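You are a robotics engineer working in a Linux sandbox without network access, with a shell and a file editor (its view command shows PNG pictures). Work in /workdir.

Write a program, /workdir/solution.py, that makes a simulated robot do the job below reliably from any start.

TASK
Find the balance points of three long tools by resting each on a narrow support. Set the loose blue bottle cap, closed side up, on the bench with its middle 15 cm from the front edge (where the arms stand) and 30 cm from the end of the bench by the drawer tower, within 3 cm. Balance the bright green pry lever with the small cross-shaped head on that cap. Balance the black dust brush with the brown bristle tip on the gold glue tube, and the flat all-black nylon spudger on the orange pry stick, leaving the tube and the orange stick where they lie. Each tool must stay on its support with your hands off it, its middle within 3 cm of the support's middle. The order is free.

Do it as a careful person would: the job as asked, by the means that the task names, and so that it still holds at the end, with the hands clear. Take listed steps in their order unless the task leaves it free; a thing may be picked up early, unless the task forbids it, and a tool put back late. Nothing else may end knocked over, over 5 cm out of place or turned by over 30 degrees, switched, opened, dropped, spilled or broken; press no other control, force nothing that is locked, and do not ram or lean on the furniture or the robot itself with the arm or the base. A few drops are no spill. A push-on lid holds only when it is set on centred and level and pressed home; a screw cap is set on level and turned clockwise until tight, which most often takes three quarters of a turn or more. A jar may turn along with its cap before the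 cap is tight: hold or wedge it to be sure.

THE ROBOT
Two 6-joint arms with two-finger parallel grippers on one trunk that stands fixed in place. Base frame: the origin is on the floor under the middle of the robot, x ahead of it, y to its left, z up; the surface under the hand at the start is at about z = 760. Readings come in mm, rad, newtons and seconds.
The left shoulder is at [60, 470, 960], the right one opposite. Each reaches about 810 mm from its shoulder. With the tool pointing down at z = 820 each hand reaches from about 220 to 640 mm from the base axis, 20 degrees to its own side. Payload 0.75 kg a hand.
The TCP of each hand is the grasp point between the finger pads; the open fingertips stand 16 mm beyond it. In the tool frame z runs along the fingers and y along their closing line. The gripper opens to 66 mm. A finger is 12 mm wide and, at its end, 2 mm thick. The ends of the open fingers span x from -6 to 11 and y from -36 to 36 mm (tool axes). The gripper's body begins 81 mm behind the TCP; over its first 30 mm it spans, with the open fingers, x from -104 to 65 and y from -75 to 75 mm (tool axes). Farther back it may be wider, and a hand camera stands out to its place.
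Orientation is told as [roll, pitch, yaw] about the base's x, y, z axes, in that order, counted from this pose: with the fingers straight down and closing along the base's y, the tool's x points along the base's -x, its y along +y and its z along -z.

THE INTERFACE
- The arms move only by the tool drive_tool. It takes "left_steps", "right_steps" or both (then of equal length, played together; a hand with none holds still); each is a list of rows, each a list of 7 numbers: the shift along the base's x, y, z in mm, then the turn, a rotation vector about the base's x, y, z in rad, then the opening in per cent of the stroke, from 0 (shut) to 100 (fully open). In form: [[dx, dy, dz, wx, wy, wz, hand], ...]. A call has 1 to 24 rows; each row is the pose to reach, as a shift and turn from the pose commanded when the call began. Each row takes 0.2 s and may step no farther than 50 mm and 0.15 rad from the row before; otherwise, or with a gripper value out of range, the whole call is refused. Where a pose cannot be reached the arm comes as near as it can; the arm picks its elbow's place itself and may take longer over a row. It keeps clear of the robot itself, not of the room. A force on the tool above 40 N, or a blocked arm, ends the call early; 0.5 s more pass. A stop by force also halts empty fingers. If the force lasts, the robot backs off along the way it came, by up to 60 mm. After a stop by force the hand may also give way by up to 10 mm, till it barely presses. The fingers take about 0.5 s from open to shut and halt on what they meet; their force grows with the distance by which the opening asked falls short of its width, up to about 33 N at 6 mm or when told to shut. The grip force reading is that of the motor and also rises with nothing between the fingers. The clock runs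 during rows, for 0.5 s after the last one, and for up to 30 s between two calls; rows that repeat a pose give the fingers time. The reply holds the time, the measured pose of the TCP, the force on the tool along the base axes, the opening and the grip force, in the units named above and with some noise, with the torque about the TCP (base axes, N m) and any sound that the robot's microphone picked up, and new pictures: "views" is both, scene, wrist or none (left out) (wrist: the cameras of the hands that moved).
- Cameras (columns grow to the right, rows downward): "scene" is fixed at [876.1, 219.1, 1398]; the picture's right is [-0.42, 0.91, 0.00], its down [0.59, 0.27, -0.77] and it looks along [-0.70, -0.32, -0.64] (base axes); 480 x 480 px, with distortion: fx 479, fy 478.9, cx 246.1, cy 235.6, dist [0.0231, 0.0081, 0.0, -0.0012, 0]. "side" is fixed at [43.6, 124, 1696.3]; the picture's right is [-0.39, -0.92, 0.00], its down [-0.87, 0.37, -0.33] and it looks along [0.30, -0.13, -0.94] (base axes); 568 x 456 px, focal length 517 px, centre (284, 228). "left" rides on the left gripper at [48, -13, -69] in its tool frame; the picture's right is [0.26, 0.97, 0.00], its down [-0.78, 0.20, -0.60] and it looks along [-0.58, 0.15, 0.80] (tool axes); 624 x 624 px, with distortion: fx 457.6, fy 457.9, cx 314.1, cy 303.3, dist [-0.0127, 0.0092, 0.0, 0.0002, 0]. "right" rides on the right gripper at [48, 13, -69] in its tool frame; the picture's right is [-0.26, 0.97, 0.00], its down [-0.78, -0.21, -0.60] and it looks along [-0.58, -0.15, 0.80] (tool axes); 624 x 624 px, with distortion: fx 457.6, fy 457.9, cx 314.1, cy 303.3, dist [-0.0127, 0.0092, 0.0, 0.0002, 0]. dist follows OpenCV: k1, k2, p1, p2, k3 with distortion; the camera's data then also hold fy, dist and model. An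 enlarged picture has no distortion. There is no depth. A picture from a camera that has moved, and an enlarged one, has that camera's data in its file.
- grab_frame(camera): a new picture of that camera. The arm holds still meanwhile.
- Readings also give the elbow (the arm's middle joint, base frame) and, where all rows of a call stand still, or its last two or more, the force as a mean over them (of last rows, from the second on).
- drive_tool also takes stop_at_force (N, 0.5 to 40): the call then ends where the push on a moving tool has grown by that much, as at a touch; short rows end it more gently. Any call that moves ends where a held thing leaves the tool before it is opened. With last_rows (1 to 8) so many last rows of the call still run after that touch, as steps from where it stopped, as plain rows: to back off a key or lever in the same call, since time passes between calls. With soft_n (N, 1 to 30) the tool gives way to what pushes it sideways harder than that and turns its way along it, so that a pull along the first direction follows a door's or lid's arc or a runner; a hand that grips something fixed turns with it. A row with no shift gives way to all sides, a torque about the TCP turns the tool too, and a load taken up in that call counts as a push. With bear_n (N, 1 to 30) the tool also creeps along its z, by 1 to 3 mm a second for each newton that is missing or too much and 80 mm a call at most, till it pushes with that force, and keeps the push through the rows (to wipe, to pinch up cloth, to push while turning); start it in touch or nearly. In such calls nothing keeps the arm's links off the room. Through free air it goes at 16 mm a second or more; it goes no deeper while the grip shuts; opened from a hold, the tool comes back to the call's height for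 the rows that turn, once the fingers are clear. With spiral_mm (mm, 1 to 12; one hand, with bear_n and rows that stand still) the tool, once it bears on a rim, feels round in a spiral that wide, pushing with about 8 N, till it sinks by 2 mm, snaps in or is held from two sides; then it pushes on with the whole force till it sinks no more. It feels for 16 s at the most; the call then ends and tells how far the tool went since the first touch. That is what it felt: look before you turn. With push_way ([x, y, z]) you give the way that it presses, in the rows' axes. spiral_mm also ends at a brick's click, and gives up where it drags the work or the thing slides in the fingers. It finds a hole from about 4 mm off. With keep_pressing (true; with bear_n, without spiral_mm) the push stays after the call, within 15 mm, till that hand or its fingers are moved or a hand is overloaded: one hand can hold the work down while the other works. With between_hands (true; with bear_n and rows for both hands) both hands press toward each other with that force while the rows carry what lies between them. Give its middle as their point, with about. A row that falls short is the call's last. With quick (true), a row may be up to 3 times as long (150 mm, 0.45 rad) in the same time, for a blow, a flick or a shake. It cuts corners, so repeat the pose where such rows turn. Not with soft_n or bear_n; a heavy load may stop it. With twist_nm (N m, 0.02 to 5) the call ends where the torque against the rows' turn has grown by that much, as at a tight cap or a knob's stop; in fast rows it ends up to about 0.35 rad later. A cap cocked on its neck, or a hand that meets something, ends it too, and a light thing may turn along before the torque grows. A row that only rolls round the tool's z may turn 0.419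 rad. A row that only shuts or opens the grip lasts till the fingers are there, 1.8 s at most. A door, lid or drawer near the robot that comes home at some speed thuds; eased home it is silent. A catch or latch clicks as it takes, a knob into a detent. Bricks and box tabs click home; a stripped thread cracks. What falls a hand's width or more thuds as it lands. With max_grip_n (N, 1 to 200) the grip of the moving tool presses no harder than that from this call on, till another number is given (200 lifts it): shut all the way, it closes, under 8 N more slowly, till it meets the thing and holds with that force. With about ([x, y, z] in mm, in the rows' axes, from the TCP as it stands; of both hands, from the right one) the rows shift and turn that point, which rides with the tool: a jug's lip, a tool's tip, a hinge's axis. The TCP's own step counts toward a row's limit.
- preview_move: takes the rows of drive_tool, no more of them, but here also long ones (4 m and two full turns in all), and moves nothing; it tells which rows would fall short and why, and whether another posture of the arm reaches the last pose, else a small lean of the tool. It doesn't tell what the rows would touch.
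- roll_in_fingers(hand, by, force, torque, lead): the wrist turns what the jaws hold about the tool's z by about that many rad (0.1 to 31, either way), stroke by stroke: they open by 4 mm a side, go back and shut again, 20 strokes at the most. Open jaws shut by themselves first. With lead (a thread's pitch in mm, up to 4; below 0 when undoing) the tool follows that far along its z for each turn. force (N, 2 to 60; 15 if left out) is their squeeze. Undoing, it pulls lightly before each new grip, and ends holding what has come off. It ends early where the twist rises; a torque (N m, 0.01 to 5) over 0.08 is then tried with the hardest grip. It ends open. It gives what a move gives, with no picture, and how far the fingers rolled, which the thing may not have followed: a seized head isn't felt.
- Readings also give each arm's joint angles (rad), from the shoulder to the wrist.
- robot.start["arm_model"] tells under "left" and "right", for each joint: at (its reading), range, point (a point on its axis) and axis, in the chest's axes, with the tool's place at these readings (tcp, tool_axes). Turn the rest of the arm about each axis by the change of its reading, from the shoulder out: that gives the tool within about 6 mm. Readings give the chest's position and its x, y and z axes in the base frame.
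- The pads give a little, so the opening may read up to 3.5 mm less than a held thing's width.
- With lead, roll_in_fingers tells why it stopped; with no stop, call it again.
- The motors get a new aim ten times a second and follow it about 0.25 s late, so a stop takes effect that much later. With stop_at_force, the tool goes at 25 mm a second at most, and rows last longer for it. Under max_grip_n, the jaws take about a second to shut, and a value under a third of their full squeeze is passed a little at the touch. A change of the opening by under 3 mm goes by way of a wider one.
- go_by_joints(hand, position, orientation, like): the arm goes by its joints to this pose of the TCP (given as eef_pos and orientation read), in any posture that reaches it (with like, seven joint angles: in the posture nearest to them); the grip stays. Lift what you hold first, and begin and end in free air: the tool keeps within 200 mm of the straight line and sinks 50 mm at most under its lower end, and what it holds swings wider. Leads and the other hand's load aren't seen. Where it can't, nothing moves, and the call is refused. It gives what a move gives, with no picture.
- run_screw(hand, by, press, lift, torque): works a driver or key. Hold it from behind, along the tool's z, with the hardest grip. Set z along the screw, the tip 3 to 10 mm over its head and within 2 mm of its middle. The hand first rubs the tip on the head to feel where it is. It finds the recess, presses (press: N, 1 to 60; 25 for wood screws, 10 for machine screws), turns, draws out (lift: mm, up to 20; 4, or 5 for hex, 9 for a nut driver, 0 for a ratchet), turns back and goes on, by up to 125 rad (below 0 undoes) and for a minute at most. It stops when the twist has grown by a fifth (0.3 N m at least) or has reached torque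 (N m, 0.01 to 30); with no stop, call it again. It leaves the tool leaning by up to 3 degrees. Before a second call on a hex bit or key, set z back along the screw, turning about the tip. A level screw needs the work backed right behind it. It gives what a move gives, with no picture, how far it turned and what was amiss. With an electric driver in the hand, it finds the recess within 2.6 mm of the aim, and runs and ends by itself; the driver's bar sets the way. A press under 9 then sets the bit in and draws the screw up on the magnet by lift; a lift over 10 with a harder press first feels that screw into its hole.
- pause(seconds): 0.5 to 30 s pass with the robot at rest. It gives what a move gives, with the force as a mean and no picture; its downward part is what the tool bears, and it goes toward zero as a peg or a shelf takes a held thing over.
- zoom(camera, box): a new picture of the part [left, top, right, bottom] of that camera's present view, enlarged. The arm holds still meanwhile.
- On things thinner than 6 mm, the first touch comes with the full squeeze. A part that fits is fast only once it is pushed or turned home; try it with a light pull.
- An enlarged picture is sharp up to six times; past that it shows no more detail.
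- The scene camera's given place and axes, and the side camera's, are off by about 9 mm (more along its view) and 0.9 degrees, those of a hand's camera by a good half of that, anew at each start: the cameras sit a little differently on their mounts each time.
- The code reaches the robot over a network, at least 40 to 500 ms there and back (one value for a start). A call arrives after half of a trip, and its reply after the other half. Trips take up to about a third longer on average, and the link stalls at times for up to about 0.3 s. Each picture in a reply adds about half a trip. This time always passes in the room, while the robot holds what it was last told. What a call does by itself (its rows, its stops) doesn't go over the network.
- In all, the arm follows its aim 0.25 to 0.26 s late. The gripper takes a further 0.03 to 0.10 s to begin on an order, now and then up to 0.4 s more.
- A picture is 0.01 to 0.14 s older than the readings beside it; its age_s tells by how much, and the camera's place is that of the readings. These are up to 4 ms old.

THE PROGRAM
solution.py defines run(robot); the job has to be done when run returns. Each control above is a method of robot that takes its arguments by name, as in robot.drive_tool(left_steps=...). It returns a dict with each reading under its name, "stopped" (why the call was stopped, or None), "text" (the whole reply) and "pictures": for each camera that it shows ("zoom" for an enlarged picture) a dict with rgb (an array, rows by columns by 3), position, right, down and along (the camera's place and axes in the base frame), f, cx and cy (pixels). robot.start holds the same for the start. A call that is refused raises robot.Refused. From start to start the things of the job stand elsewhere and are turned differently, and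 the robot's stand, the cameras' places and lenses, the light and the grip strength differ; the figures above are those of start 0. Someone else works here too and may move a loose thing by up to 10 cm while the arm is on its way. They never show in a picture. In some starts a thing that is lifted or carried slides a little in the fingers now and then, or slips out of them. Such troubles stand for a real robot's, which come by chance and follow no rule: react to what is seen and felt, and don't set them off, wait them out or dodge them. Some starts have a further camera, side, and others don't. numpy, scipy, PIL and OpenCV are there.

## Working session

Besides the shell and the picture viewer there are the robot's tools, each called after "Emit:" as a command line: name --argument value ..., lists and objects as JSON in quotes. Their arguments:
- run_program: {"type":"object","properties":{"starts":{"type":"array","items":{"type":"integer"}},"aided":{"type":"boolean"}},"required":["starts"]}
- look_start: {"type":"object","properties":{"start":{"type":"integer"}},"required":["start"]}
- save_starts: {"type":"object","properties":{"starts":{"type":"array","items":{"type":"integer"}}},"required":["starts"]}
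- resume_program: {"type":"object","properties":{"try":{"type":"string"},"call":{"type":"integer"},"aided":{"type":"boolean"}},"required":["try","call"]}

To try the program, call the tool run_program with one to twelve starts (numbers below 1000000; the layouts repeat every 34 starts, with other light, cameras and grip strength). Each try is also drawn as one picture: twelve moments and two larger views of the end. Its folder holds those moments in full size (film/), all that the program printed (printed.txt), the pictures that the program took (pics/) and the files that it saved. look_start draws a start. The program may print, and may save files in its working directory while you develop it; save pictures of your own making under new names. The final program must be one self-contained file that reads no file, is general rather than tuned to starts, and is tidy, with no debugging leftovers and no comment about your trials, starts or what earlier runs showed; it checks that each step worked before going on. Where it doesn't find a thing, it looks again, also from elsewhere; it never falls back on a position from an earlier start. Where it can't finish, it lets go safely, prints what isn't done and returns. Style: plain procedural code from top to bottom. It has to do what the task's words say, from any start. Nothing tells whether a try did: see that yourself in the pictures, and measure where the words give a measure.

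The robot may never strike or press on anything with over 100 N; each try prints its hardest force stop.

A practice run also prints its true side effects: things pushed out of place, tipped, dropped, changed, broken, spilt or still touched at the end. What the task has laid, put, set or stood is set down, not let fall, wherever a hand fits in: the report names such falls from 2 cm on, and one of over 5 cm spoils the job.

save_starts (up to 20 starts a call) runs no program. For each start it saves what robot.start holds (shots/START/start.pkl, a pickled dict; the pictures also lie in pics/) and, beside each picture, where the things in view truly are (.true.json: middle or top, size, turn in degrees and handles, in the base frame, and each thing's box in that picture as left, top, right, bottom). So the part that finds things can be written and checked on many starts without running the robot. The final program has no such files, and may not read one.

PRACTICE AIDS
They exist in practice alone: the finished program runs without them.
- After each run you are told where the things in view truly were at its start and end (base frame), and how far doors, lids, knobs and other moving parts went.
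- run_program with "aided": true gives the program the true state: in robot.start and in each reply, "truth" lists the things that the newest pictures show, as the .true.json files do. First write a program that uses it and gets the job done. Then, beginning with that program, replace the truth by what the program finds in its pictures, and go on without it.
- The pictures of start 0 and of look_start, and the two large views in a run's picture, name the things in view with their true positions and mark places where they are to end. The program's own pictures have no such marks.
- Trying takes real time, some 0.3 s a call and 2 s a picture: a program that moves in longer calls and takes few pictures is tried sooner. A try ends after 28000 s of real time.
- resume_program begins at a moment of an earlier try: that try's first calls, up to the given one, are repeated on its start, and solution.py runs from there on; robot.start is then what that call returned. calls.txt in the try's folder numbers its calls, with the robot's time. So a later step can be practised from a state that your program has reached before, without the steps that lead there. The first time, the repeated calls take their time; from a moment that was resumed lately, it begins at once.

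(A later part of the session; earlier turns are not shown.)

```bash
cd /workdir && ls && cat src/b_arm.py
```

```text
brief.sh
devlib.py
final.sh
fitshow.py
kin0.py
lib_dev.py
lint.py
mk.sh
pics
res.sh
runs
shots
show.py
solution.py
src
src_bak25
src_bak26
start0
t1.py
t10.py
t11.py
t12.py
t13.py
t14.py
t15.py
t16.py
t17.py
t18.py
t19.py
t2.py
t20.py
t21.py
t22.py
t23.py
t24.py
t25.py
t26.py
t27.py
t28.py
t29.py
t3.py
t30.py
t31.py
t32.py
t33.py
t34.py
t35.py
t36.py
t37.py
t38.py
t39.py
t4.py
t40.py
t41.py
t42.py
t43.py
t44.py
t45.py
t46.py
t47.py
t48.py
t49.py
t5.py
t50.py
t51.py
t52.py
t53.py
t54.py
t55.py
t56.py
t57.py
t58.py
t59.py
t6.py
t60.py
t7.py
t8.py
t9.py
trace.txt
v
vis0.py

# ---------------------------------------------------------------- arms

def make_arm(robot, side):
    """An arm's model and state.

    shift and twist correct its readings into the bench map; stops records how far its joints rested
    short of their aims; bend is how much of its full reach it leaves unused.
    """
    start = robot.start
    model = start["arm_model"][side]
    chest, origin = np.array(start["chest axes"]).T, np.array(start["chest position"])
    axes = np.array(model["axis"])[JOINTS] @ chest.T
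    arm = SimpleNamespace(
        robot=robot, side=side, sign=1 if side == "left" else -1,
        zero=np.array(model["at"])[JOINTS],
        points=np.array(model["point"])[JOINTS] @ chest.T + origin,
        axes=axes / np.linalg.norm(axes, axis=1)[:, None],
        tcp=chest @ model["tcp"] + origin,
        tool=turn(turn_vector(chest @ np.array(model["tool_axes"]).T)),
        stops=np.zeros((0, 4, 6)),
        shift=np.zeros(3), twist=np.eye(3), grip=100.0, mount=None, held=None, bend=22.0)
    arm.q = arm.located_at = arm.zero
    read_arm(arm, start)
    arm.command = (arm.pos, arm.rot)
    return arm


def forward(arm, q):
    """TCP, tool axes and Jacobian at the joint angles q."""
    rot, pos, axes, points = np.eye(3), np.zeros(3), [], []
    for axis, point, angle in zip(arm.axes, arm.points, q - arm.zero):
        axes.append(rot @ axis)
        points.append(rot @ point + pos)
        step = turn(axis * angle)
        pos, rot = pos + rot @ (point - step @ point), rot @ step
    pos = pos + rot @ arm.tcp
    return pos, rot @ arm.tool, np.vstack([np.cross(axes, pos - points).T, np.transpose(axes)])


def inverse(arm, pos, rot, q):
    """Joint angles near q for that pose of the TCP, or None where there are none."""
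    for _ in range(40):
        at, axes, jacobian = forward(arm, q)
        step = np.linalg.lstsq(jacobian, np.r_[pos - at, turn_vector(rot @ axes.T)], rcond=None)[0]
        size = np.abs(step).max()
        q = q + step * min(1.0, 0.4 / max(size, 1e-9))
        if size < 1e-6:
            return q
    return None


def read_arm(arm, reply):
    arm.pos = np.array(reply[arm.side + "_eef_pos"], float)
    arm.rot = Rotation.from_euler("xyz", reply[arm.side + "_orientation"]).as_matrix() @ DOWN
    arm.width = reply[arm.side + "_grip_width"]
    arm.force = np.array(reply[arm.side + "_wrist_force"], float)
    read = np.array(reply[arm.side + "_joint angles"], float)[JOINTS]
    exact = inverse(arm, arm.pos, arm.rot, read)
    arm.q = read if exact is None else exact


def fingertips(arm):
    """Where the fingertips are in the bench map, and the tool's axes there."""
    return arm.pos + arm.rot @ TIP + arm.shift, arm.twist @ arm.rot


def joints_for(arm, tip, rot, q):
    rot = arm.twist.T @ rot
    return inverse(arm, tip - arm.shift - rot @ TIP, rot, q)


def strain(arm, tip, rot):
    """How awkward that pose is for the arm: zero at ease, infinite beyond its reach.

    With the elbow nearly straight, the joints' friction alone reads as a force that stops the arm.
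    """
    shoulder, elbow, wrist = arm.points[[1, 2, 4]]
    to_wrist = tip - arm.shift + arm.twist.T @ rot @ (arm.tool.T @ (wrist - arm.tcp) - TIP)
    reach = np.linalg.norm(elbow - shoulder) + np.linalg.norm(wrist - elbow) - arm.bend
    spare = reach - np.linalg.norm(to_wrist - shoulder)
    if spare < 0 or to_wrist[0] < 150 or abs(hand_angles(rot)[0]) > 1.8:
        return np.inf
    return (max(0.0, 38 - spare) / 45) ** 2 + (max(0.0, 230 - to_wrist[0]) / 150) ** 2


def play(arm, poses, **options):
    """Send poses of the TCP as rows of drive_tool; returns the last reply.

    After a stop, the commanded pose is known only roughly, so the earlier lags count for less.
    """
    for first in range(0, len(poses), 24):
        pos, rot = arm.command
        rows = [[*map(float, p - pos), *map(float, turn_vector(r @ rot.T)), float(arm.grip)]
                for p, r in poses[first:first + 24]]
        reply = arm.robot.drive_tool(**{arm.side + "_steps": rows}, **options)
        read_arm(arm, reply)
        arm.command = poses[first:first + 24][-1]
        if reply["stopped"]:
            arm.command = forward(arm, arm.q + lags(arm, arm.q[None], np.zeros((1, 6)))[0])[:2]
            arm.stops[:, 3] += 0.02
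            if "force" in reply["stopped"] and arm.q[2] < 1.0:
                arm.bend += 10.0
            break
    return reply


def kinship(stops, other_stops):
    """For each joint, how much the lag at one stop (angles, ways of approach) tells about that at another."""
    apart = stops[:, None, 0] - other_stops[:, 0]
    near = np.exp(-apart ** 2 @ POSTURE_WEIGHTS)[..., None]
    ways = stops[:, None, 1] * other_stops[:, 1]
    local = 0.002 ** 2 * np.exp(-np.abs(apart) / 0.05)
    return np.moveaxis(near * (SAG_SPREAD ** 2 + ways * (DEAD_BAND / 3) ** 2) + local, 2, 0)


def lags(arm, angles, ways):
    """How far the joints will rest short of their aims, judged by the arm's earlier stops."""
    _, known_ways, known_lags, noise = arm.stops.transpose(1, 2, 0)
    weights = np.linalg.solve(kinship(arm.stops, arm.stops) + noise[:, None] ** 2 * np.eye(len(arm.stops)),
                              (known_lags - DEAD_BAND[:, None] * known_ways)[..., None])
    return DEAD_BAND * ways + (kinship(np.stack([angles, ways], axis=1), arm.stops) @ weights)[..., 0].T


def move(arm, tip, rot, pace=30.0, learn=True, **options):
    """Take the fingertips in a straight line to a pose of the bench map, by pace mm a row.

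    The aims lead each joint by its sag and friction, and end with the friction half relieved.
    """
    tip0, rot0 = fingertips(arm)
    angles = hand_angles(rot0)
    swing = hand_angles(rot) - angles
    count = int(max(1, np.ceil(np.linalg.norm(tip - tip0) / pace), np.ceil(np.linalg.norm(swing) / 0.09)))
    path = [arm.q]
    for part in np.arange(1, count + 1) / count:
        path.append(joints_for(arm, tip0 + part * (tip - tip0), hand_axes(*(angles + part * swing)), path[-1]))
        if path[-1] is None:
            raise RuntimeError("the %s arm can't reach %s" % (arm.side, np.round(tip)))
    steps = np.diff(path, axis=0)
    ways = np.clip(steps * count / 0.0015, -1, 1)
    places = np.array(path + [path[-1]] * 3)
    aims = places + lags(arm, places, np.array([ways[0], *ways, ways[-1], ways[-1], ways[-1] / 2]))
    reply = play(arm, [forward(arm, q)[:2] for q in aims], **options)
    if reply["stopped"]:
        raise RuntimeError("the %s arm was stopped: %s" % (arm.side, reply["stopped"]))
    TRACE("move", arm, path, aims[:-1], aims[-1], learn)
    if learn:
        unsure = (np.abs(ways[-1]) < 1) | ((ways[0] != ways[-1]) & (np.abs(steps[-1]) < 0.006))
        noise = 0.002 + 0.015 * np.abs(steps[-1]) + DEAD_BAND * unsure
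        arm.stops = np.r_[arm.stops[-149:], [[arm.q, ways[-1], aims[-2] - arm.q, noise]]]
    return reply


def set_grip(arm, opening, **options):
    """Open the jaws to so many mm; 0 shuts them."""
    arm.grip = 100.0 * min(float(opening) / STROKE, 1.0)
    play(arm, [arm.command] * 2, **options)
```

```bash
cd /workdir && cat src/a_head.py && cat mk.sh final.sh brief.sh && cat t52.py t54.py t60.py
```

```text
"""Balance three long tools on narrow supports, guided by the two hand cameras.

The motor readings are too coarse for this job, so every hand picture is located on the bench by the
grain of the cloth.  All places below are in that bench map (mm, base axes, bench top at BENCH_Z).
Each thing is measured from close by, carried to its place, let go and measured again, until one
whole round of looks finds everything as it should be.
"""
from itertools import product
from types import SimpleNamespace

import cv2
import numpy as np
from scipy.optimize import least_squares
from scipy.spatial.transform import Rotation

BENCH_Z = 760.0
SAFE_Z = BENCH_Z + 110.0                        # height of the fingertips for going about empty
HIGHEST_CARRY = 43.0                            # over the bench, so that a slip is no bad fall
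STROKE = 66.0                                   # widest opening of the jaws
TIP = np.array([0.0, 0.0, 16.0])                # middle between the fingertips, tool frame
BODY = np.array([(x, side * y, z)               # rim of the gripper's body, from the fingertips
                 for x, y, z in ((-104, 25, -81), (-60, 30, -81), (-25, 72, -81), (10, 75, -81), (65, 45, -65))
                 for side in (-1, 1)]) - TIP
DOWN = np.diag([-1.0, 1.0, -1.0])               # tool axes with the fingers straight down
UP = np.array([0.0, 0.0, 1.0])
JOINTS = [0, 1, 3, 4, 5, 6]                     # the arm model's joints that really move
DEAD_BAND = np.array([3.0, 20.0, 5.0, 3.0, 4.0, 2.5]) / 1000         # first guess of their friction, rad
SAG_SPREAD = np.array([6.0, 14.0, 30.0, 15.0, 20.0, 7.0]) / 1000     # how much they may sag, rad
POSTURE_WEIGHTS = np.array([0.5, 2.0, 1.0, 1.0, 1.0, 0.3]) / 8       # how much each joint changes the sag
MAP_CORNER = np.array([120.0, -760.0])          # the map covers all that the arms can reach
MAP_SIZE = np.array([600.0, 1400.0])
TONES = np.array([[0.5, 0.6, 0.5], [2, -2, 0], [0, -2, 2]], np.float32)    # hue counts more than shade
GRAIN_STEP = 0.5                                # mm a pixel in the map of the cloth's grain
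CAP_FROM_FRONT, CAP_FROM_END = 150.0, 300.0
SUPPORTS = {"lever": "cap", "brush": "tube", "spudger": "stick"}
JOBS = {"brush": "the dust brush on the glue tube", "spudger": "the spudger on the pry stick",
        "cap": "the bottle cap in its place", "lever": "the pry lever on the bottle cap"}
ATTEMPTS = 4                                    # at one thing, before turning to the next
ROUNDS = 4                                      # over all the things
HANDLING = dict(                                # how a thing is treated, unless its model says otherwise
    rating=0.18,                                # the least that a close match has to rate
    seats=(),                                   # (spot, normal, yaw, hand's place or None, cost) for a tool on it
    balance=0.0,                                # first guess of its balance point, mm from its middle
    nudge=0.0,                                  # by how much to change that guess when it tips
    tolerance=(3.0, 3.0, 3.0),                  # how closely it has to be over its place, along, across and up
    opening=19.0,                               # of the jaws, to reach for it
    squeeze=12.0,                               # the grip for it, N
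    press=0.3,                                  # how far past the touch it is lowered
    release=(13.0,))                            # the steps by which the jaws let it go
SURVEY = {                                      # fingertips, yaw and pitch for the pictures from high up
    "left": [(300, 400, 975, 0, 0.45), (300, 290, 975, 0, 0.45), (300, 180, 975, 0, 0.45), (295, 80, 965, 0, 0.4),
             (320, 50, 955, -0.5, 0.3)],
    "right": [(300, -480, 975, 0, 0.45), (300, -370, 975, 0, 0.45), (300, -260, 975, 0, 0.45),
              (300, -150, 975, 0, 0.45), (320, -60, 955, 0.5, 0.3)]}
SURVEY_SHIFTS = (0.0, 12.0, 24.0, -12.0)        # for looking again from elsewhere


# ---------------------------------------------------------------- small geometry

def turn(vector):
    return cv2.Rodrigues(np.asarray(vector, float))[0]


def turn_vector(matrix):
    return Rotation.from_matrix(matrix).as_rotvec()


def unit(vector):
    return np.asarray(vector, float) / np.linalg.norm(vector)


def softened(misses):
    """Residuals whose squares grow only slowly beyond one, so that stray points count for little."""
    return np.sign(misses) * np.sqrt(np.log1p(misses ** 2))


def heading(angle):
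    return np.array([np.cos(angle), np.sin(angle), 0.0])


def hand_axes(yaw, pitch=0.0, roll=0.0):
    """Tool axes for a hand that faces yaw; a negative pitch points the fingers ahead."""
    return turn([0, 0, yaw]) @ turn([roll, 0, 0]) @ turn([0, pitch, 0]) @ DOWN


def hand_angles(rot):
    """The yaw, pitch and roll that hand_axes turns into these tool axes."""
    return Rotation.from_matrix(rot @ DOWN).as_euler("ZXY")[[0, 2, 1]]

#!/bin/bash
cd /workdir; cat src/[a-y]_*.py src/$1 > solution.py; python -c "import ast;ast.parse(open('solution.py').read())"
#!/bin/bash
cd /workdir; cat src/[a-g]_*.py | grep -v '^ *TRACE(' > ${1:-solution.py}; python lint.py ${1:-solution.py}
#!/bin/bash
# one line per start: events worth knowing
for d in runs/$1_*; do echo "== $d lost=$(grep -c LOST $d/trace.txt) grips=$(grep -c '^grip' $d/trace.txt) $(grep '^grip' $d/trace.txt | awk '{printf "%s:%s ", substr($2,1,2), $3}')"; grep -E "TROUBLE|STOPPED|NUDGE|TEXT|calibrated False" $d/trace.txt | cut -c1-200 | uniq -c; grep "^balanced" $d/trace.txt | tail -3 | sed 's/balanced? //' | tr '\n' ';'; echo; done
# headroom under the body for native plans
from devlib import *
import types,os,sys
def world(run):
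    D=pickle.load(open(f'/tmp/w_{run}.pkl','rb')); s=int(run.split('start')[1])
    for v in D['V']: v.log=np.log(v.rgb.astype(np.float32)+12)
    rb=types.SimpleNamespace(start=load(s%34))
    w=types.SimpleNamespace(arms=[S.make_arm(rb,'left'),S.make_arm(rb,'right')],things=S.make_things(),goal=D['goal'],inward=D['inward'],
        bench=types.SimpleNamespace(bare=np.unpackbits(D['bare']).reshape(1200,2800).astype(bool)))
    for n,(c,a) in D['things'].items(): w.things[n].middle=np.array(c); w.things[n].axis=S.heading(np.radians(a)); w.things[n].middle[2]=760+w.things[n].rest
    for a in w.arms:
        v=[v for v in D['V'] if v.side==a.side][0]; a.mount,a.lens,a.free=v.mount,v.lens,v.free
    S.map_obstacles(w,D['V']); return w,truth(s%34),D
RUNS=sorted(f[7:-4] for f in glob.glob('/tmp/w_*.pkl'))
if __name__=='__main__':
  for run in RUNS:
    w,T,D=world(run); out=[]
    for n in ('brush','spudger','cap','lever'):
        t=w.things[n]
        if t.middle is None or (n in S.SUPPORTS and w.things[S.SUPPORTS[n]].middle is None): continue
        c,g,p=S.plan(w,t,S.resting_places(w,t))
        if g is None: out.append(n+' none'); continue
        tip,rot=S.hand_for(S.hold_of(t,g.tip,g.rot),p.point,p.frame)
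        h=[S.map_values(w.headroom,a+S.BODY@b.T).min() for a,b in ((g.tip,g.rot),(tip,rot))]
        out.append('%s %.1f p%.2f h%d/%d'%(n[:2],c,S.hand_angles(g.rot)[1],*h))
        t.middle=p.point-t.balance*p.frame[:,0]; t.axis=p.frame[:,0]
    print(run[4:],' | '.join(out),flush=True)
from t52 import *
rng=np.random.default_rng(1)
dense=np.array([(x,s*y,z) for x,y,z in ((-104,0,-81),(-104,27,-81),(-80,30,-81),(-55,45,-81),(-30,75,-81),(0,75,-81),(30,75,-81),(65,45,-65)) for s in (-1,1)])-S.TIP
ims=[]
for run in [r for r in RUNS if r[:3]!='026']:
    w,T,D=world(run)
    if 'water bottle' not in T or w.things['lever'].middle is None: continue
    b=np.array(T['water bottle']['centre'][:2]); t=w.things['lever']; m0=t.middle.copy()
    if np.linalg.norm(m0[:2]-b)>190: continue
    w.things['cap'].middle=w.goal+8*S.UP
    res=[]
    for k in range(80):
        t.middle=m0+rng.uniform(30,100)*S.heading(rng.uniform(0,6.3)); t.axis=S.heading(np.pi+rng.uniform(-.7,.7))
        foot=S.spine(t,t.middle,t.axis,20)
        if np.linalg.norm(foot[:,:2]-b,axis=1).min()<50 or np.linalg.norm(t.middle[:2]-b)>140 or S.map_values(w.room,foot).min()<10: continue
        if len(res)>=7: break
        try: arm,rot,tips=S.viewpoints(w,t)
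        except RuntimeError: res.append('noview'); continue
        f=min(np.linalg.norm((tip+rot@[0,s*y,-u])[:2]-b)-31 for tip in tips for s in (-1,1) for y,u in ((36,0),(55,45)))
        pl=S.resting_places(w,t); c,g,p=S.plan(w,t,pl)
        if g is None: res.append('noplan'); continue
        body=g.tip+dense@g.rot.T
        if (np.linalg.norm(body[:,:2]-b,axis=1)-31).min()<8:
            pic=S.top_picture(D['V'],S.MAP_CORNER,S.MAP_SIZE.astype(int),760.,[])
            im=np.clip(np.exp(pic[...,:3])-12,0,255).astype(np.uint8).copy()
            im[(np.abs(w.headroom)<1)]=(255,0,0); im[(np.abs(w.headroom-30)<0.7)]=(255,255,0)
            px=lambda q:(int(q[1]-S.MAP_CORNER[1]),int(q[0]-S.MAP_CORNER[0]))
            cv2.circle(im,px(b),31,(0,255,255),2); cv2.line(im,px(foot[0]),px(foot[-1]),(255,0,255),4)
            for q in g.tip+S.BODY@g.rot.T: cv2.circle(im,px(q),3,(255,255,255),-1)
            cv2.circle(im,px(g.tip),4,(255,128,0),-1); ims.append(im[220:580,220:580])
        res.append('d%d f%d c%.1f p%.2f b%d'%(np.linalg.norm(t.middle[:2]-b),f,c,S.hand_angles(g.rot)[1],(np.linalg.norm(body[:,:2]-b,axis=1)-31).min()))
    print(run[4:],' | '.join(res),flush=True)

save('v/show.png',grid(ims,3,(360,360)))
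import pickle,glob,numpy as np,os
out=[]
if not os.path.exists('/tmp/moves.pkl'):
    for f in sorted(glob.glob('/workdir/runs/02[2-7]_*/log.pkl')+glob.glob('/workdir/runs/030_*/log.pkl')):
        M=pickle.load(open(f,'rb'))['moves']; out.append((f[14:26],M))
    pickle.dump(out,open('/tmp/moves.pkl','wb'))
R=pickle.load(open('/tmp/moves.pkl','rb'))
A=np.array([np.r_[m['q'],m['aims'][-1]-m['q'],m['learn'],m['held']] for r,M in R for m in M])
print(len(A)); np.set_printoptions(precision=3,suppress=True,linewidth=160)
for lo,hi in ((-1,.1),(.1,.2),(.2,.3),(.3,.4),(.4,.5),(.5,.7),(.7,1),(1,3)):
    B=A[(A[:,4]>=lo)&(A[:,4]<hi)&(A[:,12]>0)]
    if len(B): print(lo,hi,len(B),'max|lag|',np.abs(B[:,6:12]).max(0),'max|q4|',np.abs(B[:,3]).max().round(2))
print([(r[:3]+r[9:],round(min(m['q'][4] for m in M),2)) for r,M in R if min(m['q'][4] for m in M)<0.5])
print('q range',A[:,:6].min(0),A[:,:6].max(0))
```

```bash
cd /workdir && cat src/f_handle.py
```

```text
# ---------------------------------------------------------------- planning

def balance_point(thing):
    return thing.middle + thing.balance * thing.axis


def crowding(points, things):
    """A cost for the points coming near any of these things."""
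    return sum(2 * ramp(gaps(points, thing).min(), 5.0, -1.0) for thing in things)


def hand_cost(work, arm, thing, tip, rot):
    """A cost for having the hand there: for the arm's reach, the fingers' room and the gripper's room."""
    cost = strain(arm, tip, rot)
    if cost < np.inf:
        fingers = tip + [(x * (6 + 0.3 * up), side * (spread + 0.45 * up), -up) for up, spread, x, side
                         in product((0, 8, 16), (4, thing.opening / 2 + 2), (-1, 0, 1), (-1, 1))] @ rot.T
        body = tip + BODY @ rot.T
        cost += crowding(fingers, others(work, thing)) + ramp(map_values(work.leeway, fingers[:12]).min(), 4.0, 0.0)
        cost += 0.6 * ramp(map_values(work.room, body).min(), 30.0, 0.0) + 3 * ramp(body[:, 2].min() - BENCH_Z, 35, 20)
        cost += np.maximum(30.0 - map_values(work.headroom, body), 0.0).sum() / 15
    return cost


def grasps(work, thing):
    """Ways to take hold of the thing, cheapest first.  The hand goes beside the balance point, to clear a support."""
    if thing.name == "cap":
        ways = [(heading(yaw), 0.0) for yaw in np.arange(-1.2, 1.3, 0.3)]
    else:
        ways = [(way * thing.axis, way * grip) for way in (1, -1) for grip in (-40, -30, -23, 0, 23, 30, 40)
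                if half_width(thing, thing.balance + grip + np.arange(-9, 10)).max() < thing.opening / 2 - 4]
    pitches, rolls, found = (0.15, 0, -0.15, -0.3, -0.42, -0.55), (0, -0.1, 0.1), []
    for (ahead, offset), arm, pitch, roll in product(ways, work.arms, pitches, rolls):
        frame = frame_of(ahead)
        rot = frame @ hand_axes(0.0, pitch, roll)
        above_foot = 5 * abs(np.sin(pitch)) + 8 * abs(roll) + (3.0 if thing.name == "cap" else 0.0)
        tip = balance_point(thing) + offset * ahead + (above_foot - thing.rest) * frame[:, 2]
        tip[2] = max(tip[2], BENCH_Z + above_foot)
        cost = 2 * abs(pitch) + 80 * roll ** 2 + ((offset - 15) / 90) ** 2 + 0.05 * hand_angles(rot)[0] ** 2
        found.append(SimpleNamespace(cost=cost + hand_cost(work, arm, thing, tip, rot), arm=arm, tip=tip, rot=rot,
                                     grip=offset * ahead @ thing.axis))
    return sorted(found, key=lambda grasp: grasp.cost)


def make_place(thing, point, frame, cost=0.0, grip=None, support=None):
    """A place for the thing's balance point and axes, with points all over its foot there.

    grip tells where along the thing the hand has to be, if that matters.
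    """
    foot = [(s - thing.balance, side * half_width(thing, s), -thing.rest)
            for s in np.linspace(-thing.half, thing.half, 30) for side in (-1, 0, 1)]
    return SimpleNamespace(point=point, frame=frame, foot=point + foot @ frame.T, cost=cost, grip=grip, support=support)


def resting_places(work, thing):
    """The ways to set the thing down where it belongs."""
    if thing.name == "cap":
        return [make_place(thing, work.goal + thing.rest * UP, turn(yaw * UP)) for yaw in np.arange(24) * np.pi / 12]
    support = work.things[SUPPORTS[thing.name]]
    around = [other for other in others(work, thing) if other is not support]
    axes, places = frame_of(support.axis), []
    for (spot, normal, yaw, grip, cost), way in product(support.seats, (1, -1)):
        ahead, normal = way * axes @ heading(yaw), axes @ unit(normal)
        normal = unit(normal - (normal @ ahead) * ahead)
        place = make_place(thing, support.middle + axes @ spot - support.rest * UP + thing.rest * normal,
                           np.c_[ahead, np.cross(normal, ahead), normal], cost, grip and way * grip, support)
        place.cost += crowding(place.foot, around) + 8 * ramp(map_values(work.leeway, place.foot).min(), 10, 0) ** 2
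        place.cost += sum(ramp(abs(np.cross(axis, ahead)[2]), 0.3, 0.0) for axis in thing.failed)
        if grip and place.grip * ahead[0] < 0:
            place.cost += 0.6                   # from behind, the support would fill the hand camera's view
        places.append(place)
    return places


def spare_places(work, thing, target, apart=0.0):
    """Free spots of the bench that are handy for the place target, but so many mm apart from it.

    A round thing is laid down a little rolled, so that it comes to lie on one of its flats.
    """
    near, lean = target.point, turn(np.cross(UP, target.frame[:, 2]))
    arm = min(work.arms, key=lambda arm: strain(arm, near, lean @ hand_axes(0.0, -0.3)))
    roll = -0.2 * arm.sign if thing.section == "round" else 0.0
    places = []
    for x, y, yaw, way in product(range(-90, 91, 30), range(-210, 211, 30), (-0.5, 0.0, 0.5), (1, -1)):
        point = np.r_[near[:2] + (x, y), BENCH_Z + thing.rest]
        place = make_place(thing, point, turn(yaw * UP) @ turn([roll, 0, 0]) * [way, way, 1])
        room = min([map_values(work.leeway, place.foot).min()]
                   + [gaps(place.foot, other).min() for other in others(work, thing)])
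        place.cost = (strain(arm, point + 40 * work.inward, DOWN) + np.hypot(x, y) / 600 + 3 * ramp(room, 30, 0)
                      + 0.5 * (1 - map_values(work.bench.bare, place.foot).mean()))
        from_front = ((place.foot - work.goal) @ work.inward).min() + CAP_FROM_FRONT
        if from_front > 15 and np.linalg.norm(place.foot - near, axis=1).min() > apart:
            places.append(place)
    return places


def hold_of(thing, tip, rot):
    """The thing's balance point and axes in the tool frame, once the jaws have centred and squared it."""
    point = rot.T @ (balance_point(thing) - tip) * [1, 0, 1]
    ahead = unit(np.cross(rot[:, 1], UP)) if thing.name == "cap" else thing.axis
    ahead = unit(rot.T @ ahead * [1, 0, 1])
    left = np.array([0.0, -np.sign(ahead[0]), 0.0])
    return point, np.c_[ahead, left, np.cross(ahead, left)]


def hand_for(hold, point, frame):
    """Fingertips and tool axes that put the held thing's balance point and axes there."""
    rot = frame @ hold[1].T
    return point - rot @ hold[0], rot


def plan(work, thing, places):
    """The best grasp together with the best of these places for it, as (cost, grasp, place)."""
    best = (np.inf, None, None)
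    places = sorted(places, key=lambda place: place.cost)
    for grasp in grasps(work, thing):
        hold = hold_of(thing, grasp.tip, grasp.rot)
        for place in places:
            cost = grasp.cost + place.cost
            if cost >= best[0]:
                break
            if place.grip is None or abs(place.grip - grasp.grip) < 2:
                tip, rot = hand_for(hold, place.point, place.frame)
                swing = (hand_angles(rot) - hand_angles(grasp.rot))[0]
                cost += 0.05 * swing ** 2 + hand_cost(work, grasp.arm, thing, tip, rot)
                if cost < best[0]:
                    best = (cost, grasp, place)
    TRACE("plan", work, thing, best)
    return best


# ---------------------------------------------------------------- handling

def is_still_there(thing, view):
    """Whether the view shows the thing's outline where it was, or too little of that place to tell."""
    middle, axis = fit_outline(thing, thing.middle, thing.axis, [view], 3.0, 3.0 if thing.name == "cap" else 0.0)
    clear = clearness(thing, middle, axis, [view])
    points = middle + silhouette(thing, middle, axis, view)[0] @ frame_of(axis).T
    shown = np.mean(sample(view.free, project(view, points)))
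    TRACE("still", thing, clear, middle, axis, shown)
    return clear > 0.15 or shown < 0.25


def is_gripping(arm, thing):
    return -4.0 < arm.width - 2 * half_width(thing, 0.0) < 3.0


def press_on(work, arm, tip, rot, slack, pace):
    """Go up or down by sight to within slack of that pose, aiming past it while friction holds the hand back.

    Returns how far past it the last aim was.
    """
    way, past = np.sign(tip[2] - fingertips(arm)[0][2]), 0.0
    for attempt in range(5):
        see(work, arm, tip + way * past * UP, rot, pace=pace, learn=way > 0 and attempt == 0)
        short = way * (tip[2] - fingertips(arm)[0][2])
        if short < slack + 0.4 * attempt or (way < 0 and arm.force[2] > 9.0):
            break
        past = min(past + max(short - 1.5, 0.0), 9.0)
    return past


def pick_up(work, thing, grasp):
    """Go down on the thing by sight and shut the jaws on it."""
    arm, tip, rot = grasp.arm, grasp.tip, grasp.rot
    call_on(work, arm)
    arm.grip = 100.0 * thing.opening / STROKE
    move(arm, place_over(arm, tip, rot, SAFE_Z), rot)
    for height, pace in ((45.0, 20.0), (20.0 if thing.name == "cap" else 11.0, 10.0)):
        if not is_still_there(thing, see(work, arm, tip + height * UP, rot, pace=pace)):
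            raise RuntimeError("the %s isn't where it was" % thing.name)
    if abs((fingertips(arm)[0] - tip) @ rot[:, 1]) > 1.5:
        move(arm, tip + height * UP, rot)
    if press_on(work, arm, tip - 0.5 * UP, rot, 1.7, 3.0) > 2.5:
        move(arm, *fingertips(arm), learn=False)            # ease off, or the jaws would drag on the cloth
    set_grip(arm, 0.0, max_grip_n=thing.squeeze)
    TRACE("grip", work, arm, thing)
    if not is_gripping(arm, thing):
        raise RuntimeError("the jaws missed the %s" % thing.name)
    tip, rot = fingertips(arm)
    hold = hold_of(thing, tip, rot)
    arm.held = SimpleNamespace(thing=thing, hold=hold, taken_from=make_place(thing, tip + rot @ hold[0], rot @ hold[1]))


def carry_height(work, thing, start, end):
    """How high the thing's underside has to go to pass over whatever lies near its way."""
    way = np.linspace(start, end, 30) * [1, 1, 0]
    tops = [spine(other, other.middle, other.axis)[:, 2].max() + other.rest for other in others(work, thing)
            if gaps(way, other).min() < thing.half + 35]
    if map_values(work.room, way).min() < thing.half + 10:
        tops.append(BENCH_Z + 15)
    top = max(tops + [BENCH_Z + 2, end[2] - thing.rest])
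    return max(min(top + 19.0, BENCH_Z + HIGHEST_CARRY), start[2] - thing.rest)


def let_go(arm, steps=HANDLING["release"]):
    """Open the jaws by these steps and draw the fingers straight back.

    After a first small step the jaws still fence a round thing in, till it has settled.
    """
    arm.held, width = None, arm.width
    for step in steps:
        set_grip(arm, width + step)
    tip, rot = fingertips(arm)
    move(arm, tip + 30 * unit(UP - (UP @ rot[:, 1]) * rot[:, 1]), rot, pace=8.0, learn=False)


def set_down(work, arm, place):
    """Carry the held thing to the place, lower it there by sight and let go."""
    thing, hold, start = arm.held.thing, arm.held.hold, balance_point(arm.held.thing)
    height = carry_height(work, thing, start, place.point) + thing.rest
    tip, rot = fingertips(arm)
    tip = tip + (height - start[2]) * UP
    press_on(work, arm, tip, rot, 4.0, 6.0)
    end, end_rot = hand_for(hold, np.r_[place.point[:2], height], place.frame)
    angles, swing = hand_angles(rot), hand_angles(end_rot) - hand_angles(rot)
    legs = int(np.linalg.norm(end - tip) / 130 + abs(swing[0]) / 1.5) + 1
    for part in np.arange(1, legs + 1) / legs:
        view = see(work, arm, tip + part * (end - tip), hand_axes(*(angles + part * swing)), pace=15.0)
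        if not is_gripping(arm, thing):
            raise RuntimeError("the %s has slipped" % thing.name)
    if place.support and not is_still_there(place.support, view):
        raise RuntimeError("the %s isn't where it was" % place.support.name)
    for _ in range(4 if place.support else 1):
        tip, rot = hand_for(hold, place.point + 4.0 * UP, place.frame)
        see(work, arm, tip, rot, pace=5.0)
        if np.all(np.abs((fingertips(arm)[0] - tip) @ frame_of(place.frame[:, 0])) < thing.tolerance):
            break
    tip, rot = hand_for(hold, place.point - thing.press * UP, place.frame)
    press_on(work, arm, tip, rot, 0.7 if place.support else 1.7, 1.5)
    TRACE("release", work, arm, thing, place.point, place.frame)
    let_go(arm, thing.release if place.support else HANDLING["release"])


def carry(work, thing, places):
    """Take the thing to the best of these places; returns that."""
    cost, grasp, place = plan(work, thing, places)
    if cost == np.inf:
        raise RuntimeError("no arm can take the %s to its place" % thing.name)
    pick_up(work, thing, grasp)
    set_down(work, grasp.arm, place)
    return place


def back_out(work, arm):
    """After a mishap, put back what is still held, open the jaws and lift the hand."""
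    follow_load(arm)
    if arm.grip == 0:
        set_grip(arm, 0.0)
        if arm.held and is_gripping(arm, arm.held.thing):
            set_down(work, arm, arm.held.taken_from)
        else:
            let_go(arm)
    lift_hand(arm)


def withdraw(work, arm):
    """Lay down on the spot what couldn't be put back, and take the hand out of the way."""
    if arm.held:
        follow_load(arm)
        thing, (tip, rot) = arm.held.thing, fingertips(arm)
        press_on(work, arm, tip + (laid_flat(thing)[0] - thing.middle), rot, 1.7, 3.0)
        let_go(arm)
    park(arm)
```

```bash
cd /workdir && cat src/g_main.py; grep -n "strain(" src/*.py
```

```text
# ---------------------------------------------------------------- the job

def chart_bench(work, shift, strict):
    """Survey the bench: calibrate the cameras, map the cloth, and find the edges and the things."""
    work.bench = None
    for arm in work.arms:
        arm.mount = None
    views = survey(work, shift)
    for arm in work.arms:
        own = [view for view in views if view.arm is arm]
        if not find_mount(arm, own) and strict:
            raise RuntimeError("the %s camera doesn't show its fingers clearly" % arm.side)
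        for view in own:
            mask_fingers(view)
        arm.lens, arm.free = own[0].lens, own[0].free
    work.bench = map_bench(views)
    measure_bench(work, views)
    for thing in work.things.values():
        find_roughly(work, thing, views)
    map_obstacles(work, views)


def get_ready(work):
    """Chart the bench, if need be from other places.  True once that has worked."""
    for shift in SURVEY_SHIFTS:
        try:
            chart_bench(work, shift, strict=shift in SURVEY_SHIFTS[:2])
            return True
        except work.troubles as trouble:
            print("survey: %s" % trouble)
            TRACE("TROUBLE", trouble)
    return False


def is_balanced(work, thing):
    """Whether the tool lies across its support with both ends in the air."""
    support = work.things[SUPPORTS[thing.name]]
    seat = support.seats[0][0][2]
    lift = thing.middle[2] - thing.rest - BENCH_Z
    foot = spine(thing, thing.middle - thing.rest * UP, thing.axis, 60)
    TRACE("balanced?", thing.name, "apart %.1f lift %.1f tilt %.1f gap %.1f" % (np.linalg.norm(thing.middle - support.middle), lift, thing.axis[2] * thing.half, gaps(foot * [1, 1, 0], support).min()))
    return (np.linalg.norm(thing.middle - support.middle) < 27 and gaps(foot * [1, 1, 0], support).min() < -2
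            and lift > 0.6 * seat - 1.5 and abs(thing.axis[2]) * thing.half < 0.6 * seat
            and all(gaps(foot, other).min() > 1.5 for other in strangers(work, thing)))


def check(work, thing):
    """Look at the thing and at its support; True if it is where it belongs."""
    views = look_at(work, thing)
    if thing.name == "cap":
        return np.linalg.norm((thing.middle - work.goal)[:2]) < 18
    support = work.things[SUPPORTS[thing.name]]
    in_view = support.middle is not None and np.linalg.norm(support.middle - thing.middle) <= 40
    if not (in_view and measure(work, support, views)):
        look_at(work, support)
    return is_balanced(work, thing)


def clear_the_way(work, thing, place):
    """Lay aside the tools that lie on the thing or where it has to go."""
    for tool in others(work, thing):
        if tool.name in SUPPORTS:
            foot = spine(tool, tool.middle - tool.rest * UP, tool.axis, 30)
            if crowding(place.foot, [tool]) > 1 or (crowding(foot, [thing]) > 1 and tool.middle[2] > thing.middle[2]):
                look_at(work, tool)
                carry(work, tool, spare_places(work, tool, place, thing.half + 30))


def bring(work, thing):
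    """Take the thing where it belongs, by way of a free spot if it needs a better grasp; returns the place.

    The six-sided brush only keeps still on the tube's slope if it was taken up from one of its flats.
    """
    places = resting_places(work, thing)
    cost, _, place = plan(work, thing, places)
    place = place or places[0]
    clear_the_way(work, thing, place)
    if thing.name == "brush" or (cost > place.cost + 1.5 and thing.name != "cap"):
        carry(work, thing, spare_places(work, thing, place))
        check(work, thing)
    return carry(work, thing, resting_places(work, thing))


def rethink_balance(thing, place):
    """Shun a seat that didn't hold.  If the tool has tipped right there, its balance point lies toward the low end."""
    thing.failed.append(place.frame[:, 0])
    if np.linalg.norm((balance_point(thing) - place.point)[:2]) < 4:
        votes = np.clip(thing.votes - np.sign(thing.axis[2]), -3, 3)
        thing.balance += (votes - thing.votes) * thing.nudge
        thing.votes = votes
        TRACE("NUDGE", thing.name, thing.balance)


def see_to(work, thing):
    """Bring the thing into place until it is seen to stay there.  True if it was there already."""
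    thing.done, place = False, None
    for attempt in range(ATTEMPTS + 1):
        try:
            for arm in work.arms:
                back_out(work, arm)
            if check(work, thing):
                thing.done = True
                return attempt == 0
            if place:
                rethink_balance(thing, place)
            if attempt < ATTEMPTS:
                place = bring(work, thing)
        except work.troubles as trouble:
            print("%s: %s" % (thing.name, trouble))
            TRACE("TROUBLE", trouble)
            place = None
    return False


def run(robot):
    work = SimpleNamespace(arms=[make_arm(robot, "left"), make_arm(robot, "right")], things=make_things(),
                           troubles=(RuntimeError, ValueError, cv2.error, robot.Refused))
    jobs = [work.things[name] for name in JOBS]
    if get_ready(work):
        for _ in range(ROUNDS):
            if all([see_to(work, thing) for thing in jobs]):
                break
    for step, arm in product((back_out, withdraw), work.arms):
        try:
            step(work, arm)
        except work.troubles as trouble:
            print("%s arm: %s" % (arm.side, trouble))
    for thing in jobs:
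        if not thing.done:
            print("not done:", JOBS[thing.name])
    TRACE("end", work)
src/b_arm.py:73:def strain(arm, tip, rot):
src/e_look.py:38:    return min(places, key=lambda place: strain(arm, place, rot) + np.linalg.norm(place - places[0]) / 80)
src/e_look.py:194:                    cost += strain(arm, tips[-1], rot) + ramp(tips[-1][2] + (BODY @ rot[2])[:8].min(), 950, 935) * 3
src/f_handle.py:16:    cost = strain(arm, tip, rot)
src/f_handle.py:83:    arm = min(work.arms, key=lambda arm: strain(arm, near, lean @ hand_axes(0.0, -0.3)))
src/f_handle.py:91:        place.cost = (strain(arm, point + 40 * work.inward, DOWN) + np.hypot(x, y) / 600 + 3 * ramp(room, 30, 0)
src/z_data.py:41:                    cost=strain(arm,tip,rot)+(pitch-.25)**2+roll**2
```

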